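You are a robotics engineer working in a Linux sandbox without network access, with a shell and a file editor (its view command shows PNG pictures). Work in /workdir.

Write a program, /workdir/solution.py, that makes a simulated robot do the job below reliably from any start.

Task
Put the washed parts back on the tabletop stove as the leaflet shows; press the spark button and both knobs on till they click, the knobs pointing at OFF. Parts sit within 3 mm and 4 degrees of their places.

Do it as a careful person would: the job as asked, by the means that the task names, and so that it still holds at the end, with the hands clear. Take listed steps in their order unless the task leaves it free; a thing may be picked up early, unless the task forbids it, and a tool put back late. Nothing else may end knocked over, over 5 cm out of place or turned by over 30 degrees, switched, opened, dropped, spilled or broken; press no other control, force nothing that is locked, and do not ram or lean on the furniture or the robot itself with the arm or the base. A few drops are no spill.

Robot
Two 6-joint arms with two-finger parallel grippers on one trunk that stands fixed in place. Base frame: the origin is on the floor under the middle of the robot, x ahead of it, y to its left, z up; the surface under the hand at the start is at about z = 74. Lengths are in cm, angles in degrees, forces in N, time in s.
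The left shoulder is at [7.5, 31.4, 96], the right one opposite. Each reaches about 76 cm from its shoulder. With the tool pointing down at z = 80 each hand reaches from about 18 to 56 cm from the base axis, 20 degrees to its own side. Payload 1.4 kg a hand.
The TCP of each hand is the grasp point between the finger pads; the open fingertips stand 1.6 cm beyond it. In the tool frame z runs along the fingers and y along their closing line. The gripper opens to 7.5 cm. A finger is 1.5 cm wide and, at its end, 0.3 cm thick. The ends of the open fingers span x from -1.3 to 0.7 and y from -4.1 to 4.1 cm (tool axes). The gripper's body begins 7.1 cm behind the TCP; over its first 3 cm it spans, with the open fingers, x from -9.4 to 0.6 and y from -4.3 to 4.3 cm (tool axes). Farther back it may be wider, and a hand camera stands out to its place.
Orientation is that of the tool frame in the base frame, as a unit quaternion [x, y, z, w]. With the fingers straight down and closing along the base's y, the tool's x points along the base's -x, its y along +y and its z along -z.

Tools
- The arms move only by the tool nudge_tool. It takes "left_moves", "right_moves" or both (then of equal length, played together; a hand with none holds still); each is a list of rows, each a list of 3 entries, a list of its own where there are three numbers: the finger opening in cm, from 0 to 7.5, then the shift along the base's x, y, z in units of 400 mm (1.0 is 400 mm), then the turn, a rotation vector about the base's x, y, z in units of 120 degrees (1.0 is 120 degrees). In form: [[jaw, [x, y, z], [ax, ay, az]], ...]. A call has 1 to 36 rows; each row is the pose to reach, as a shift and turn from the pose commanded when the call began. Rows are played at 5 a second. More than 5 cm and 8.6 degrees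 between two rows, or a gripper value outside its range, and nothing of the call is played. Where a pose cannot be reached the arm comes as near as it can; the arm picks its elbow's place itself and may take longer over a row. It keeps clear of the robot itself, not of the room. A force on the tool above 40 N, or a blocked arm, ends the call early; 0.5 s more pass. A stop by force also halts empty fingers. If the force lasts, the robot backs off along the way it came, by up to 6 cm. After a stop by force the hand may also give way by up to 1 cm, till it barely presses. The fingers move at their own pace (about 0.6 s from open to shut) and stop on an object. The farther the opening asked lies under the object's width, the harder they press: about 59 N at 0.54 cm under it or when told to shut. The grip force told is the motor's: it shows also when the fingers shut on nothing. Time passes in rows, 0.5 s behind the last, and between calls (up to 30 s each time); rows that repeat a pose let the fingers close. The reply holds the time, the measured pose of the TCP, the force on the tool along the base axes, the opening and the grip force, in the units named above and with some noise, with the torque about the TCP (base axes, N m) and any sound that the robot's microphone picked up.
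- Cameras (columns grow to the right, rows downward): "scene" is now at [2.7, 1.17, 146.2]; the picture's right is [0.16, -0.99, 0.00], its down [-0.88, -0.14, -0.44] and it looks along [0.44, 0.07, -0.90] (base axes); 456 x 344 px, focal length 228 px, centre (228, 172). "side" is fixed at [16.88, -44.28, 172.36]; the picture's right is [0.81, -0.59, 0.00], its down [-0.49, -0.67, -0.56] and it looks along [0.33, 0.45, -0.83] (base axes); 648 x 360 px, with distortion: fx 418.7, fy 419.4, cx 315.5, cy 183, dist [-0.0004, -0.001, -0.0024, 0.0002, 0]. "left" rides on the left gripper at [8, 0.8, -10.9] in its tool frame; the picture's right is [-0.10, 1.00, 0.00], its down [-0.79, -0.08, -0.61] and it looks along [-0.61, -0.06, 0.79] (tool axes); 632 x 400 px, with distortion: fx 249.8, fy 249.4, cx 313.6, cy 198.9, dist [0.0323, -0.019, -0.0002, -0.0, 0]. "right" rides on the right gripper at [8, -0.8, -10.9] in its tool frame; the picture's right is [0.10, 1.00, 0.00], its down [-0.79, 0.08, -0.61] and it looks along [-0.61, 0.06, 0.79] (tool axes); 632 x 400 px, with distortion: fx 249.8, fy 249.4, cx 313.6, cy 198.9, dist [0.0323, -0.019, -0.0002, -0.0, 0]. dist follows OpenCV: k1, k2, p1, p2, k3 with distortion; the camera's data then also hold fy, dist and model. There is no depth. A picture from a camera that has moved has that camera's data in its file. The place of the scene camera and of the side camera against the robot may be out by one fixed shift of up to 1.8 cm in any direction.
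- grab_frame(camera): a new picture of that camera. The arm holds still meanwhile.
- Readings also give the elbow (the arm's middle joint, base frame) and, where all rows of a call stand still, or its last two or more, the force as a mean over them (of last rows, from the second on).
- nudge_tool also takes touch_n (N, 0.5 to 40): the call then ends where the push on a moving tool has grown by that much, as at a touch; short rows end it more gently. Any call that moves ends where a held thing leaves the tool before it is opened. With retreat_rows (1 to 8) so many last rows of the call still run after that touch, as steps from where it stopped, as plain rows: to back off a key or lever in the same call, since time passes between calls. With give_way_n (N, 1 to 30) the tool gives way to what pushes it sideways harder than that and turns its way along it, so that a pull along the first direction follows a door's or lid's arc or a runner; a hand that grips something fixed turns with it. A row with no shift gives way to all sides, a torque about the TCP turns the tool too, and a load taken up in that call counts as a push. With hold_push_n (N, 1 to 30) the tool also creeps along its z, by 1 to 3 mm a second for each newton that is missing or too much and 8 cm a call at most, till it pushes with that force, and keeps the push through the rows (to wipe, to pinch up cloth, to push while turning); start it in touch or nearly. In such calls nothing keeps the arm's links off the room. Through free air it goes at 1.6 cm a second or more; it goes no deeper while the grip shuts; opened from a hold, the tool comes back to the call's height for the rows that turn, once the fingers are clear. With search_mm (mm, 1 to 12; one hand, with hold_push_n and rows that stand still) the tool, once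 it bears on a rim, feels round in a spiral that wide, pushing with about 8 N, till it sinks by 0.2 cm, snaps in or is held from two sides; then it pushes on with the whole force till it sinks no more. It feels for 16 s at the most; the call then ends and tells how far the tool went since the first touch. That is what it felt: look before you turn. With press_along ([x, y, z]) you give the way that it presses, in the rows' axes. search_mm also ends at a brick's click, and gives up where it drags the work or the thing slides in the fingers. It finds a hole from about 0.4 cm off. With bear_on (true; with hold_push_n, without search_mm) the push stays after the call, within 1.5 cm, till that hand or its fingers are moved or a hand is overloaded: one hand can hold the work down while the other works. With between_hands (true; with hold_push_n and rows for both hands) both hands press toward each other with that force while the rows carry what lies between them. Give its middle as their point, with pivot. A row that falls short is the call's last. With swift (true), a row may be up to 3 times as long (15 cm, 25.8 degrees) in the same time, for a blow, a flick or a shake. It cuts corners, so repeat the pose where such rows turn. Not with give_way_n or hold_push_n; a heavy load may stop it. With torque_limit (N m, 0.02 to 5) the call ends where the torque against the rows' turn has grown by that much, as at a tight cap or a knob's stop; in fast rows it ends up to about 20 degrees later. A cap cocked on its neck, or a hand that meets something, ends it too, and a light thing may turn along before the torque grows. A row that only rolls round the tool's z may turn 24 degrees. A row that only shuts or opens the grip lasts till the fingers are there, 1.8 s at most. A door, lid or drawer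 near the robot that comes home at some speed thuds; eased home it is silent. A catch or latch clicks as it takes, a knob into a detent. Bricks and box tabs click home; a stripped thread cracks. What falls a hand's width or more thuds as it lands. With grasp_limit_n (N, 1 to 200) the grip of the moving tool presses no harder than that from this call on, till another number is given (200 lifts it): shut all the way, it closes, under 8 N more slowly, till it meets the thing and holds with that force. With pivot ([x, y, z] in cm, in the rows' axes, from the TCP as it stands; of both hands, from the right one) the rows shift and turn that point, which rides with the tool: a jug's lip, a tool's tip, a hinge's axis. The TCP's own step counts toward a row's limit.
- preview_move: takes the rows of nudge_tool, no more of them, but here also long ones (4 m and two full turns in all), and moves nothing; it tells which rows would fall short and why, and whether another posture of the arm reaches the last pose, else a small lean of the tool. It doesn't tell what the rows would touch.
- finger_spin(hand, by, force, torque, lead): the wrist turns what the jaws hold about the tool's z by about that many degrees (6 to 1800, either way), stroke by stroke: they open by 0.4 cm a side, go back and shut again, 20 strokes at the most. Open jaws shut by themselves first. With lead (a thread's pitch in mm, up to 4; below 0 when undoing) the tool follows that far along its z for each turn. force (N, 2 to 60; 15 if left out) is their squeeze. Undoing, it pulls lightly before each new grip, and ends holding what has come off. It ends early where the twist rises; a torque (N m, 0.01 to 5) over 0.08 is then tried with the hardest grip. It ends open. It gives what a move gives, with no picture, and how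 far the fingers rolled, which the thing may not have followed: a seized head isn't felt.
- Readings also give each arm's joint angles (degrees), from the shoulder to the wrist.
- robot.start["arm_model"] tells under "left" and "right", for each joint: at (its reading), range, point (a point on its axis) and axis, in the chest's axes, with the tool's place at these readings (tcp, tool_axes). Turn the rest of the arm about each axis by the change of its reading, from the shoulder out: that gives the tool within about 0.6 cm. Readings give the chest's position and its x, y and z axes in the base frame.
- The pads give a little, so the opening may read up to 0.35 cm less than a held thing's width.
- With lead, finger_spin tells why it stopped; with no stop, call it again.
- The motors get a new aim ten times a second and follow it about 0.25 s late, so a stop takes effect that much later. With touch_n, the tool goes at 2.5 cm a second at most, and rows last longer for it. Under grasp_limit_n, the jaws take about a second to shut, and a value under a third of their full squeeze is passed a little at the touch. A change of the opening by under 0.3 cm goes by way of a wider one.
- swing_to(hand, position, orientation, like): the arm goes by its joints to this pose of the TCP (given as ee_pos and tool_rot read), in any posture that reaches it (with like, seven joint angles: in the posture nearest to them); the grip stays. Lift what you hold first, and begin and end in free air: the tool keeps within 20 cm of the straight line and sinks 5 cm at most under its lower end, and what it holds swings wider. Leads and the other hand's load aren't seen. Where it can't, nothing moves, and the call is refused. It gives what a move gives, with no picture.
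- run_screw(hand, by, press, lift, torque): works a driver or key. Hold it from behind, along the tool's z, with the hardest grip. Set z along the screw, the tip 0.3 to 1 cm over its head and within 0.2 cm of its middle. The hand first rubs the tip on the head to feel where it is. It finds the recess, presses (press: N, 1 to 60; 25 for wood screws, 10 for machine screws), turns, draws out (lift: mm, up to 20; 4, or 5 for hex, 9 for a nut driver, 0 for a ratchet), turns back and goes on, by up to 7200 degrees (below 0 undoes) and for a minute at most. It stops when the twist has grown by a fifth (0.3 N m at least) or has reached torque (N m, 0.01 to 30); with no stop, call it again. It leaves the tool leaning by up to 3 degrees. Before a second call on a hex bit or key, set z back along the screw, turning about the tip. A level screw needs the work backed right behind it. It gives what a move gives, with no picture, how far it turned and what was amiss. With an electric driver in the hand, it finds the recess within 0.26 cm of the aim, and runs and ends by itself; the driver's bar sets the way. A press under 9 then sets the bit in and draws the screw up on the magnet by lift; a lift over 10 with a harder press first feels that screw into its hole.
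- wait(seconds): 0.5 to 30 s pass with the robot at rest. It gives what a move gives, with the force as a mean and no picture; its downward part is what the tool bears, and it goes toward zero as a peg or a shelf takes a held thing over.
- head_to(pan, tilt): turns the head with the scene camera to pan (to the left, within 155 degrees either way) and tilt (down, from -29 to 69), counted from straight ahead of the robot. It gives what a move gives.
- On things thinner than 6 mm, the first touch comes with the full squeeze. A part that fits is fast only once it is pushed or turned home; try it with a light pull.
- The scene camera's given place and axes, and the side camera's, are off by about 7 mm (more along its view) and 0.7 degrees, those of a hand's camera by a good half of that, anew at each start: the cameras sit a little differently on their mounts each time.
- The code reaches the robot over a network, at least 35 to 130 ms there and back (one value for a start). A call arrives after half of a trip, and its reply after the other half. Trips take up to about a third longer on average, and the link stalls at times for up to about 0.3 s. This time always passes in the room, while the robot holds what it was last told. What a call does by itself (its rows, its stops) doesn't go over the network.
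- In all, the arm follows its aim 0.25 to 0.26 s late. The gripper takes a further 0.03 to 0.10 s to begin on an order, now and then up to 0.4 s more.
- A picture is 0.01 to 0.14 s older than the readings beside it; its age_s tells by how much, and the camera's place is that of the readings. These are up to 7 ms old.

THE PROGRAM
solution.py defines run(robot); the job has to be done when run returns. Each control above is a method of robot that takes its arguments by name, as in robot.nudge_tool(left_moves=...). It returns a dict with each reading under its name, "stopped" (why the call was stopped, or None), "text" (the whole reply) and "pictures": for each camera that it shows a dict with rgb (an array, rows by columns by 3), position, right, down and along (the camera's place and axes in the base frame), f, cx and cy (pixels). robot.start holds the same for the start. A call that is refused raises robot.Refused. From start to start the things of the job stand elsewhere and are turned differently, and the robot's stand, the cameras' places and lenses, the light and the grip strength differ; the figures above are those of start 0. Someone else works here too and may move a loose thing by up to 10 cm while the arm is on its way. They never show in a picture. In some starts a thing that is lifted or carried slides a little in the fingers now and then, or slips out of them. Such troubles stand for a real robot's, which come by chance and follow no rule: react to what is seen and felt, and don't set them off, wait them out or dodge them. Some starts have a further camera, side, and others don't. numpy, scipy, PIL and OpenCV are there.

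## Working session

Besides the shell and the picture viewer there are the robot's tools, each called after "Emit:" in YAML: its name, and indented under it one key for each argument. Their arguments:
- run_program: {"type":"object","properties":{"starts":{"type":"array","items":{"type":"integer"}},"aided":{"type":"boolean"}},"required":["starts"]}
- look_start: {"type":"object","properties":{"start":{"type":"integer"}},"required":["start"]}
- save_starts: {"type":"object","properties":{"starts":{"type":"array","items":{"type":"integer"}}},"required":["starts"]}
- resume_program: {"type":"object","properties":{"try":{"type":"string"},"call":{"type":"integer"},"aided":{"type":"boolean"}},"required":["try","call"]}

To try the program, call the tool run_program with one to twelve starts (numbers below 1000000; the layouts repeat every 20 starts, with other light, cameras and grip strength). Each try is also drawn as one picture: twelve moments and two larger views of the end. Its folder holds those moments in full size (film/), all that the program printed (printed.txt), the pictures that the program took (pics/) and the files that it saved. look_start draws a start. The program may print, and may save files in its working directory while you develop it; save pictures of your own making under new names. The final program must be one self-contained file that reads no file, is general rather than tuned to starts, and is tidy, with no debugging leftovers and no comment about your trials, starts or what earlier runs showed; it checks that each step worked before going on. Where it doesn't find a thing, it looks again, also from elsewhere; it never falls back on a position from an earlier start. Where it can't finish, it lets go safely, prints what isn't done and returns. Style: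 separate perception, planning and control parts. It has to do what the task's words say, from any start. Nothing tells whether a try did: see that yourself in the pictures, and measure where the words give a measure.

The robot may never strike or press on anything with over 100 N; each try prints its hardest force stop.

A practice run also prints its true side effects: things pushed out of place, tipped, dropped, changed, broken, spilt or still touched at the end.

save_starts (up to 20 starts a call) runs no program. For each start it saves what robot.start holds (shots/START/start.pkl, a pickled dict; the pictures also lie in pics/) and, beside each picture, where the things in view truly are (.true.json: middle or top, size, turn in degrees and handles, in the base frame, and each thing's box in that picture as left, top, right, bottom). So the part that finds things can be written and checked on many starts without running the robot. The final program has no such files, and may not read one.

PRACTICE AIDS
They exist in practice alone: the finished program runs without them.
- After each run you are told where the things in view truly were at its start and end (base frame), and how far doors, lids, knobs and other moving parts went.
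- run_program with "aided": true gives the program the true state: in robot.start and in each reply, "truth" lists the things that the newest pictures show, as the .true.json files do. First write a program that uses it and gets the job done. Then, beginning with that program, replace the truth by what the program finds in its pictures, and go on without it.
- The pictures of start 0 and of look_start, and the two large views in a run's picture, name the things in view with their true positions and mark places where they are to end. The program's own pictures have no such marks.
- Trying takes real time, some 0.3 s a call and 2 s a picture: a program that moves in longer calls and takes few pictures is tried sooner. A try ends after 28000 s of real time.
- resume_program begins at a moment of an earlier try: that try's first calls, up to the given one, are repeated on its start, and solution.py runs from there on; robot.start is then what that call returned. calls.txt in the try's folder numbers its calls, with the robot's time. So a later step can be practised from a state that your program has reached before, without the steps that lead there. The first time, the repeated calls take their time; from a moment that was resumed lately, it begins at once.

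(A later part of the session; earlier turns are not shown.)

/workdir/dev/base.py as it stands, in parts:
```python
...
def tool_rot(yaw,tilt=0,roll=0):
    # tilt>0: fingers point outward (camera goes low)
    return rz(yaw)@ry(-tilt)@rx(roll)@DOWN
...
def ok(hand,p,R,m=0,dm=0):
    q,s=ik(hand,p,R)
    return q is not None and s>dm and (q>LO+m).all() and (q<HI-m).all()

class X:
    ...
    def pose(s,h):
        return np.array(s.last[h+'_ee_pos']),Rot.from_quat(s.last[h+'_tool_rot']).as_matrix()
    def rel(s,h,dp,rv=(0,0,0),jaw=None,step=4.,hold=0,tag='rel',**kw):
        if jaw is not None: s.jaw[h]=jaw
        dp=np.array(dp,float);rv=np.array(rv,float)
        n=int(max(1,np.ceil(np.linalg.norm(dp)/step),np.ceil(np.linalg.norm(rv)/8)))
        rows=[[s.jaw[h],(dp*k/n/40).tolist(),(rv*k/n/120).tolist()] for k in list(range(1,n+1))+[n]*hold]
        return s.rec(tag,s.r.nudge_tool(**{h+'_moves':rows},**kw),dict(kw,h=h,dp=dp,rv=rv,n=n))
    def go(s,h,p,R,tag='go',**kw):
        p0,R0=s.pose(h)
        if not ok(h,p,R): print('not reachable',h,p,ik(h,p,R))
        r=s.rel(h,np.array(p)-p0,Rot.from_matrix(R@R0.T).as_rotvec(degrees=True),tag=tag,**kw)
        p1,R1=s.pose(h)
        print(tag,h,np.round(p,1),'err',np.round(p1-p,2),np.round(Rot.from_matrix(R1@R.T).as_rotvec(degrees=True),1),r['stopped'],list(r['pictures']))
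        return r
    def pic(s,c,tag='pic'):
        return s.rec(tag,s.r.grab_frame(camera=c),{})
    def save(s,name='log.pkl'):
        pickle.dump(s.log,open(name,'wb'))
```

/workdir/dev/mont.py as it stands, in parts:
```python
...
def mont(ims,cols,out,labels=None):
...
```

View /workdir/v/a.png

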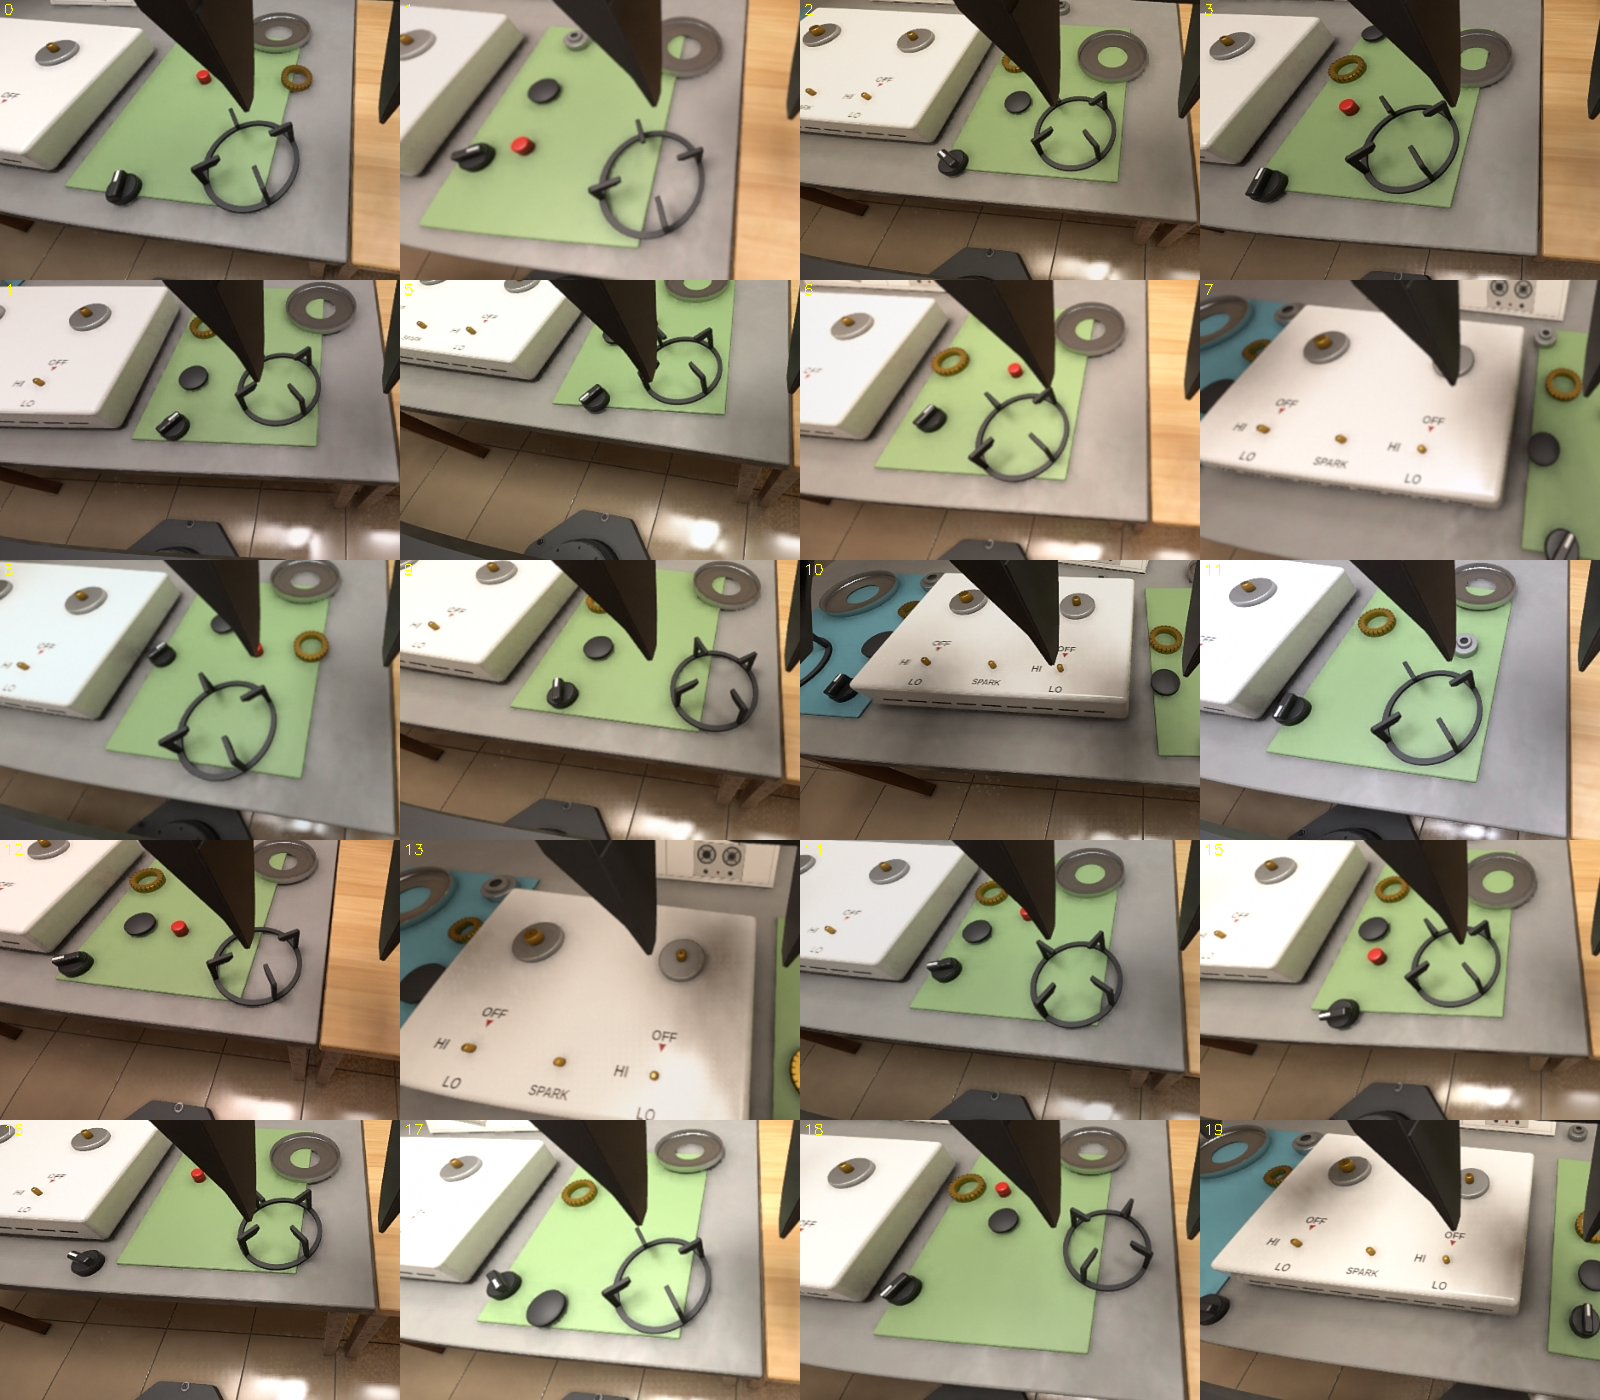

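View /workdir/v/b.png

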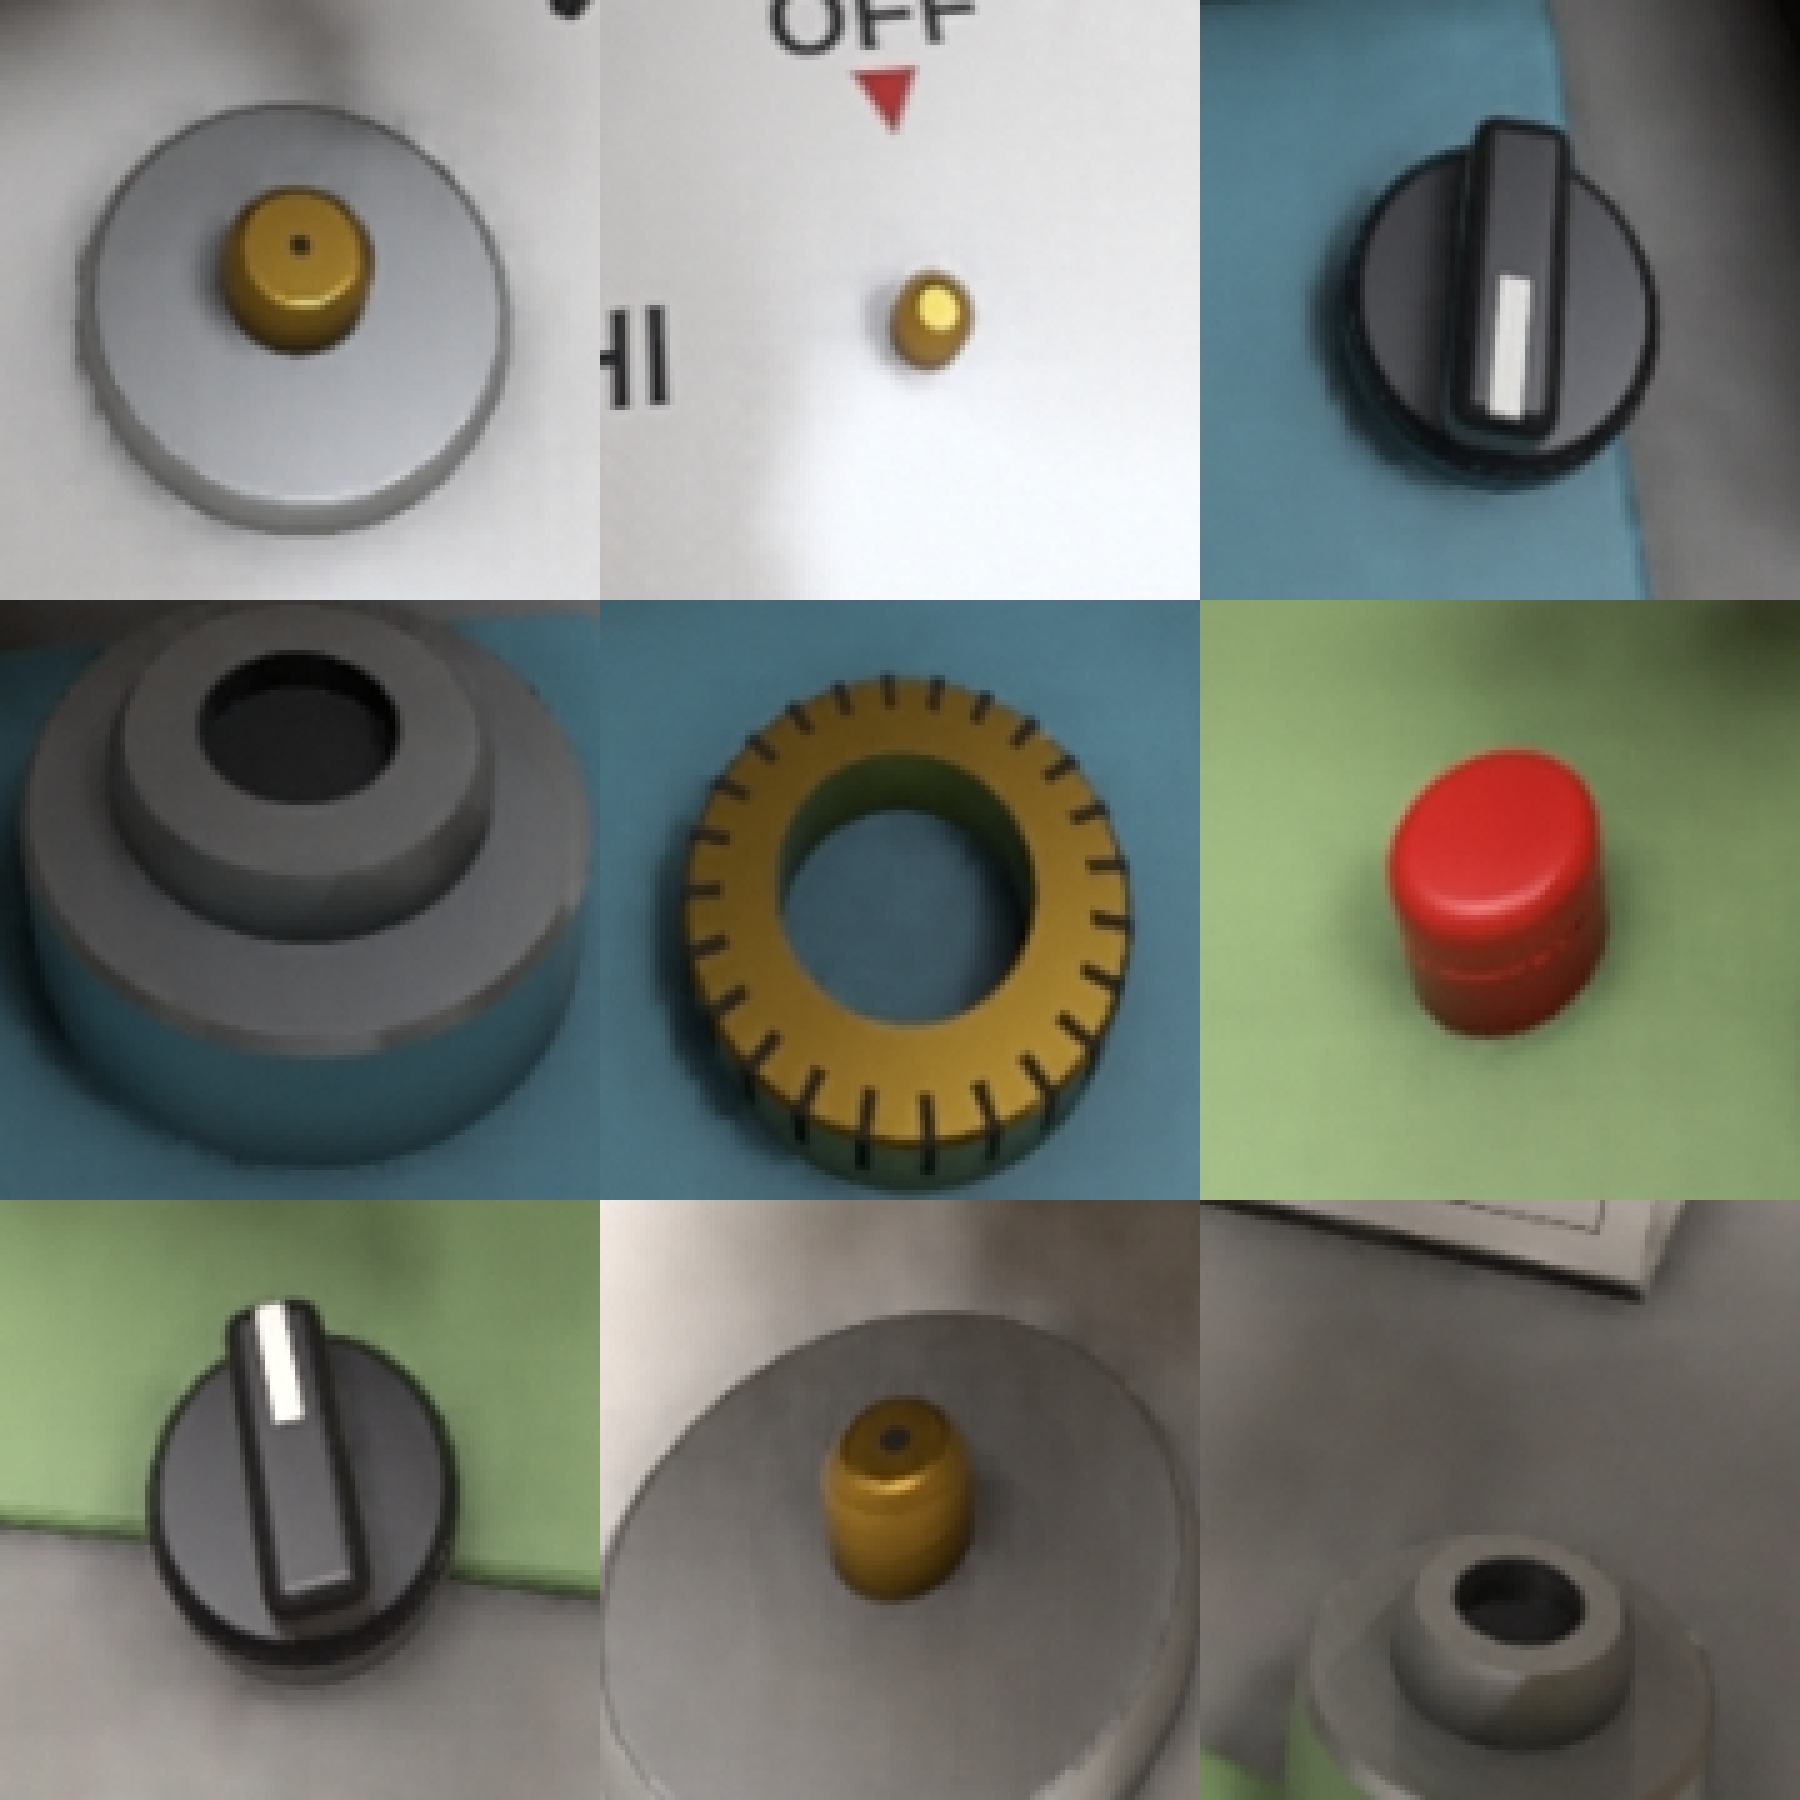

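```bash
cd /workdir && cat > dev/e2.py <<'E'
def run(robot):
    x=X(robot)
    try:
        rng=np.random.default_rng(int(abs(robot.start['left_ee_pos'][0])*100))
        st=[t for t in robot.start['truth'] if t['name']=='tabletop stove'][0]['centre']
        park={'left':[25,48,100],'right':[25,-48,100]}
        for h in park: x.go(h,park[h],tool_rot(0))
        x.pic('scene')
        for h in ('left','right'):
            sg=1 if h=='left' else -1
            yaw=np.degrees(np.arctan2(st[1]-30*sg,st[0]-6))
            x.go(h,[st[0]-8,st[1]+sg*8,95],tool_rot(yaw/2,10))
            x.go(h,[st[0]-8,st[1]+sg*4,87],tool_rot(yaw/2,0))
            for j in (7.5,5,2.5,0,7.5):
                x.rel(h,[0,0,0],jaw=j,hold=4); x.pic(h,'finger')
            n=0
            while n<22:
                p=np.array([st[0]+rng.uniform(-9,8),st[1]+rng.uniform(-14,14),rng.uniform(88,97)])
                yaw=np.degrees(np.arctan2(p[1]-30*sg,p[0]-6))
                R=tool_rot(yaw+rng.uniform(-1,1)*rng.choice([30,110]),rng.uniform(-15,25),rng.uniform(-5,5))
                if not ok(h,p,R,4,.6): continue
                p0,R0=x.pose(h)
                rv=Rot.from_matrix(R@R0.T).as_rotvec()
                if np.linalg.norm(rv)>2.4 or not all(ok(h,p0+(p-p0)*t,Rot.from_rotvec(rv*t).as_matrix()@R0,1,.1) for t in np.linspace(0,1,12)): continue
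                x.go(h,p,R); x.pic(h,'view'); n+=1
                if n%6==0:
                    for d in ([0,.5,0],[0,-1,0],[0,0,-1],[0,0,1]):
                        x.rel(h,d); x.pic(h,'small')
            x.go(h,[st[0]-8,st[1]+sg*12,98],tool_rot(-20*sg,10))
            x.go(h,park[h],tool_rot(0))
    finally:
        x.save()
E
cat dev/base.py dev/e2.py > solution.py
```

```text
(no output)
```

Emit:
run_program:
  starts: [2,7]
  aided: true

```text
start 2: the program ran to its end; ended at 148 s after 167 calls; force stops 0; side effects: none; picture: runs/003_start2/film.png
truly, at the start (base frame, cm): tabletop stove middle [45.7, 3.0, 78.3], turned -90.0 degrees; drip pan middle [56.6, 43.4, 75.3], turned -91.0 degrees; pan support middle [37.3, 43.7, 77.3], turned -91.0 degrees; large burner head middle [60.3, 28.6, 75.7], turned -91.0 degrees; large flame ring middle [50.6, -23.2, 75.2], turned -90.0 degrees; large burner cap middle [42.3, 28.9, 75.3], turned -91.0 degrees; drip pan middle [53.8, -42.3, 75.3], turned -76.0 degrees; pan support middle [36.3, -37.9, 77.3], turned -90.0 degrees; small burner head middle [69.5, -27.7, 75.1], turned 7.0 degrees; small flame ring middle [51.3, 28.8, 75.2], turned -91.0 degrees; small burner cap middle [40.6, -26.8, 75.3], turned 33.0 degrees; stove knob middle [30.5, 26.3, 76.0], turned 70.0 degrees; stove knob middle [29.3, -20.7, 76.0], turned -30.0 degrees; spark button middle [46.1, -30.4, 75.6], turned -90.0 degrees; teal draining board middle [47.0, 37.8, 74.3], turned -91.0 degrees; green draining board middle [46.1, -32.2, 74.3], turned -90.0 degrees
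truly, at the end (base frame, cm): tabletop stove middle [45.7, 3.0, 78.3], turned -90.0 degrees; drip pan middle [56.6, 43.4, 75.3], turned -91.0 degrees; pan support middle [37.3, 43.7, 77.3], turned -91.0 degrees; large burner head middle [60.3, 28.6, 75.7], turned -91.0 degrees; large flame ring middle [50.6, -23.2, 75.2], turned -90.0 degrees; large burner cap middle [42.3, 28.9, 75.3], turned -91.0 degrees; drip pan middle [53.8, -42.3, 75.3], turned -76.0 degrees; pan support middle [36.3, -37.9, 77.3], turned -90.0 degrees; small burner head middle [69.5, -27.7, 75.1], turned 7.0 degrees; small flame ring middle [51.3, 28.8, 75.2], turned -91.0 degrees; small burner cap middle [40.6, -26.8, 75.3], turned 33.0 degrees; stove knob middle [30.5, 26.3, 76.0], turned 70.0 degrees; stove knob middle [29.3, -20.7, 76.0], turned -30.0 degrees; spark button middle [46.1, -30.4, 75.6], turned -90.0 degrees; teal draining board middle [47.0, 37.8, 74.3], turned -91.0 degrees; green draining board middle [46.1, -32.2, 74.3], turned -90.0 degrees
.9] err [-0.    0.04  0.1 ] [-0.5  0.   0.3] None []
go left [37.3 13.  95.2] err [ 0.07  0.03 -0.08] [ 0.1  0.2 -0.3] None []
go left [46.8 -1.7 91.6] err [ 0.18 -0.29  0.59] [-1.1 -0.8 -0.3] None []
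go left [42.2 14.9 96.5] err [-0.22  0.07 -0.62] [ 0.9 -0.7  0.3] None []
go left [45.7  2.2 88.4] err [0.02 0.17 0.12] [ 0.3 -0.2 -0.3] None []
go left [41.   3.6 90.5] err [-0.09  0.05 -0.13] [-0.2  0.4  0. ] None []
go left [37.7 15.  98. ] err [ 0.06 -0.13  0.03] [-0.1 -0.4  0.1] None []
go left [ 25  48 100] err [ 0.04 -0.06 -0.04] [0.2 0.  0. ] None []
go right [37.7 -5.  95. ] err [-0.05 -0.11 -0.02] [ 0.3 -0.2  0.1] None []
go right [37.7 -1.  87. ] err [ 0.2  -0.01  0.15] [-0.2 -0.2  0.1] None []
go right [40.9 -7.1 91. ] err [-0.04  0.13 -0.17] [0.1 0.1 0.1] None []
go right [42.6  3.  92.6] err [-0.09 -0.09  0.09] [0.2 0.1 0.2] None []
go right [38.1 -0.2 90. ] err [ 0.05 -0.06 -0.01] [ 0.2 -0.2 -0.4] None []
go right [ 44.2 -10.   95.6] err [ 0.06  0.06 -0.15] [-0.2  0.   0.1] None []
go right [47.6 -8.4 90.2] err [-0.04 -0.05  0.23] [ 0.2 -0.1  0.3] None []
go right [47.1 -4.8 91.1] err [-0.03  0.08 -0.05] [ 0.2  0.2 -0.1] None []
go right [49.6 -7.7 90.3] err [-0.06  0.03  0.25] [ 0.1 -0.5  0.2] None []
go right [44.3 -2.1 90.8] err [-0.03 -0.11 -0.06] [-0.3  0.  -0.1] None []
go right [44.2 -9.6 96.2] err [ 0.07  0.13 -0.  ] [0.2 0.4 0.4] None []
go right [38.2  9.5 92.4] err [-0.04 -0.12  0.17] [-0.  -0.4 -0.7] None []
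go right [51.9 -5.2 88.6] err [ 0.07 -0.04 -0.04] [ 0.3 -0.2  0.4] None []
go right [47.4 -9.4 90.7] err [-0.03  0.05 -0.17] [ 0.  -0.   0.3] None []
go right [38.  -0.7 92.3] err [-0.04 -0.04  0.15] [-0.1  0.2 -0.3] None []
go right [38.6  0.8 94.3] err [-0.01  0.04 -0.  ] [ 0.   0.3 -0.2] None []
go right [39.  -6.8 92.8] err [ 0.02 -0.    0.  ] [-0.5  0.1  0.6] None []
go right [38.4  6.7 90.8] err [ 0.12 -0.04  0.03] [ 0.3  0.  -0.4] None []
go right [ 47.2 -10.1  88.4] err [-0.04  0.16  0.02] [ 0.1 -0.1  0.4] None []
go right [37.5  3.7 96. ] err [-0.02 -0.05 -0.11] [-0.3  0.2 -0.2] None []
go right [45.4 -8.1 94.1] err [-0.01 -0.05  0.24] [-0.1  0.1 -0.2] None []
go right [38.8  2.9 90.6] err [ 0.05  0.05 -0.02] [0.3 0.5 0.2] None []
go right [40.7 -5.2 88.4] err [-0.09 -0.02 -0.14] [-0.4  0.4  0.2] None []
go right [40.3 -6.3 91.3] err [ 0.11 -0.01  0.08] [ 0.2 -0.2 -0.4] None []
go right [37.7 -9.  98. ] err [-0.12  0.05  0.07] [0.1 0.1 0.2] None []
go right [ 25 -48 100] err [ 0.07 -0.12 -0.2 ] [-0.3 -0.2  0. ] None []

start 7: the program ran to its end; ended at 157 s after 167 calls; force stops 0; side effects: none; picture: runs/003_start7/film.png
truly, at the start (base frame, cm): tabletop stove middle [40.6, 8.0, 78.3], turned -90.0 degrees; drip pan middle [50.6, 48.9, 75.3], turned -90.0 degrees; pan support middle [31.3, 48.9, 77.3], turned -90.0 degrees; large burner head middle [54.6, 34.2, 75.7], turned -90.0 degrees; large flame ring middle [45.6, -18.2, 75.2], turned -90.0 degrees; large burner cap middle [36.6, 34.2, 75.3], turned -90.0 degrees; drip pan middle [61.2, -33.6, 75.1], turned 57.0 degrees; pan support middle [37.0, -37.9, 77.3], turned 62.0 degrees; small burner head middle [55.3, -14.7, 75.7], turned 8.0 degrees; small flame ring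 middle [45.6, 34.2, 75.2], turned -90.0 degrees; small burner cap middle [34.8, -15.6, 75.3], turned -143.0 degrees; stove knob middle [29.3, 37.8, 76.0], turned 93.0 degrees; stove knob middle [24.2, -18.2, 76.0], turned -120.0 degrees; spark button middle [41.1, -25.4, 75.6], turned -90.0 degrees; green draining board middle [41.1, -27.2, 74.3], turned -90.0 degrees; teal draining board middle [41.1, 43.2, 74.3], turned -90.0 degrees
truly, at the end (base frame, cm): tabletop stove middle [40.6, 8.0, 78.3], turned -90.0 degrees; drip pan middle [50.6, 48.9, 75.3], turned -90.0 degrees; pan support middle [31.3, 48.9, 77.3], turned -90.0 degrees; large burner head middle [54.6, 34.2, 75.7], turned -90.0 degrees; large flame ring middle [45.6, -18.2, 75.2], turned -90.0 degrees; large burner cap middle [36.6, 34.2, 75.3], turned -90.0 degrees; drip pan middle [61.2, -33.6, 75.1], turned 57.0 degrees; pan support middle [37.0, -37.9, 77.3], turned 62.0 degrees; small burner head middle [55.3, -14.7, 75.7], turned 8.0 degrees; small flame ring middle [45.6, 34.2, 75.2], turned -90.0 degrees; small burner cap middle [34.8, -15.6, 75.3], turned -143.0 degrees; stove knob middle [29.3, 37.8, 76.0], turned 93.0 degrees; stove knob middle [24.2, -18.2, 76.0], turned -120.0 degrees; spark button middle [41.1, -25.4, 75.6], turned -90.0 degrees; teal draining board middle [41.1, 43.2, 74.3], turned -90.0 degrees; green draining board middle [41.1, -27.2, 74.3], turned -90.0 degrees
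left [36.9 17.8 93. ] err [ 0.02 -0.03  0.08] [ 0.   0.1 -0.2] None []
go left [36.2  7.9 94.3] err [-0.07 -0.01 -0.04] [-0.2 -0.3  0.5] None []
go left [34.8 20.5 88.6] err [0.01 0.05 0.04] [-0.2 -0.  -0.1] None []
go left [34.3 20.8 95.6] err [-0.04  0.04 -0.03] [ 0.  -0.   0.5] None []
go left [45.4  1.8 90.2] err [ 0.13 -0.08  0.14] [-0.4 -0.1 -0.4] None []
go left [33.6 10.4 94.1] err [ 0.03  0.05 -0.19] [ 0.1 -0.   0.3] None []
go left [32.6 20.  98. ] err [-0.1  -0.1   0.04] [ 0.2  0.1 -0.6] None []
go left [ 25  48 100] err [-0.06 -0.09  0.02] [-0.1  0.   0.3] None []
go right [32.6  0.  95. ] err [0.01 0.13 0.18] [ 0.5 -0.2  0.1] None []
go right [32.6  4.  87. ] err [ 0.01 -0.03 -0.1 ] [-0.2 -0.3 -0.1] None []
go right [41.8 -1.9 93.9] err [0.   0.05 0.01] [ 0.2  0.2 -0.2] None []
go right [41.6  1.3 91.5] err [ 0.2  -0.02  0.02] [-0.3 -0.3  0.6] None []
go right [32.6 13.  89. ] err [-0.07  0.04  0.13] [-0.   0.2 -0.7] None []
go right [36.5 -5.8 89.1] err [-0.02  0.06 -0.13] [-0.4 -0.   0.1] None []
go right [46.4 -3.3 95.4] err [0.1 0.  0.1] [-0.  -0.4  0.5] None []
go right [37.1 11.4 91.5] err [-0.19 -0.04  0.02] [ 0.6 -0.   0.1] None []
go right [36.4 11.7 89.5] err [ 0.02 -0.05 -0.21] [-0.6 -0.5 -0.1] None []
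go right [48.2 -5.9 89.1] err [0.02 0.07 0.1 ] [ 0.6 -0.1  0.2] None []
go right [41.3 -4.5 89.3] err [-0.04 -0.03 -0.11] [-0.4  0.2 -0.4] None []
go right [37.7  0.8 88.2] err [-0.04  0.07  0.1 ] [0.2 0.1 0.2] None []
go right [43.5 -4.2 91. ] err [ 0.12 -0.13 -0.16] [-0.3 -0.1 -0.1] None []
go right [32.9  7.9 89.3] err [-0.02  0.    0.05] [-0.2  0.2 -0.1] None []
go right [34.7  9.8 93.4] err [-0.09 -0.05  0.08] [-0.2  0.2  0.3] None []
go right [39.2  7.2 90.2] err [0.05 0.13 0.12] [ 0.4 -0.2  0.2] None []
go right [38.2  4.2 90.7] err [ 0.08  0.04 -0.06] [-0.1 -0.5 -0.6] None []
go right [33.8 -4.5 91.4] err [-0.1   0.02 -0.08] [-0.   0.3 -0.1] None []
go right [35.  -4.9 95.9] err [ 0.   -0.1   0.06] [-0.1  0.1  0.5] None []
go right [34.   3.9 88.1] err [-0.01 -0.03  0.1 ] [ 0.1 -0.1 -0.4] None []
go right [39.9 -1.9 94.3] err [0.08 0.04 0.3 ] [0.3 0.1 0.5] None []
go right [31.8 -4.5 92.7] err [ 0.02 -0.15 -0.13] [ 0.  -0.  -0.6] None []
go right [32.8  7.7 92.6] err [-0.07  0.11  0.11] [0.1 0.1 0.6] None []
go right [39.5  8.8 94.7] err [ 0.14 -0.05 -0.07] [-0.2 -0.2 -0.4] None []
go right [32.6 -4.  98. ] err [-0.06  0.13 -0.03] [ 0.2 -0.2  0.1] None []
go right [ 25 -48 100] err [-0.18 -0.01  0.03] [ 0.1  0.1 -0.3] None []
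```

```bash
cd /workdir; cat > dev/ld.py <<'E'
import pickle,cv2,numpy as np,glob
def load(run):
    L=pickle.load(open(glob.glob(f'/workdir/runs/{run}/log.pkl')[0],'rb'))
    for d in L:
        for c,p in d['pictures'].items(): p['rgb']=cv2.imdecode(p['rgb'],1)
    return L
E
python3 - <<'E'
import sys; sys.path.insert(0,'dev')
from ld import *; from mont import mont
L=load('003_start2')
print({k:v for k,v in L[12].items() if k not in('pictures','text','truth')})
print({k:v for k,v in L[11].items() if k not in('pictures','truth')})
ims=[];lab=[]
for k,d in enumerate(L):
    if d['tag']=='view' and 'left' in d['pictures']: ims.append(d['pictures']['left']['rgb'][::-1,::-1,::-1]);lab.append(k)
mont(ims[:12],3,'v/a.png',lab)
ims=[];lab=[]
for k,d in enumerate(L):
    if d['tag']=='finger':
        c=list(d['pictures'])[0]
        ims.append(cv2.resize(d['pictures'][c]['rgb'][::-1,::-1,::-1][0:260,100:560],None,fx=2,fy=2,interpolation=cv2.INTER_CUBIC));lab.append(f"{k} {d.get(c+'_grip_width')}")
mont([(255*(ims[i]/255)**.6).astype('u1') for i in (0,5,2,7,3,8)],2,'v/b.png',[lab[i] for i in (0,5,2,7,3,8)])
E
```

```text
{'stopped': None, 't': 12.4, 'left_ee_pos': [37.72, 7.06, 87.01], 'left_tool_rot': [0.15, 0.989, 0.0, -0.004], 'left_wrist_force': [-0.5, -0.2, -0.6], 'left_mean force': [-0.53, 0.36, -0.03], 'left_torque': [-0.01, -0.03, -0.01], 'left_grip_width': 0.0, 'left_grip_force': 44.4, 'left_joint angles': [33.9, 39.6, 0.0, 76.4, 64.4, 89.8, 16.7], 'left_elbow': [21.65, 19.64, 116.26], 'right_ee_pos': [24.94, -47.9, 100.05], 'right_tool_rot': [0.002, 1.0, -0.001, -0.002], 'right_wrist_force': [-0.1, -0.1, 0.2], 'right_mean force': [0.2, -0.15, 0.3], 'right_torque': [-0.01, -0.01, -0.01], 'right_grip_width': 7.49, 'right_grip_force': 0.1, 'right_joint angles': [-37.4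, 5.0, 0.0, 94.7, 80.3, 90.2, -37.2], 'right_elbow': [9.49, -32.54, 122.21], "left joints allow a turn about the tool's z of": [140.0, -100.0], 'chest position': [0.0, -0.0, 96.01], 'chest axes': [[1.0, 0.0, 0.0], [0.0, 1.0, 0.0], [0.0, 0.0, 1.0]], 'head pan, tilt': [5.5, 67.0], 'tag': 'rel', 'kw': {'h': 'left', 'dp': array([0., 0., 0.]), 'rv': array([0., 0., 0.]), 'n': 1}}
{'stopped': None, 'text': 'taken', 'taken': '', 'tag': 'finger', 'kw': {}}
```

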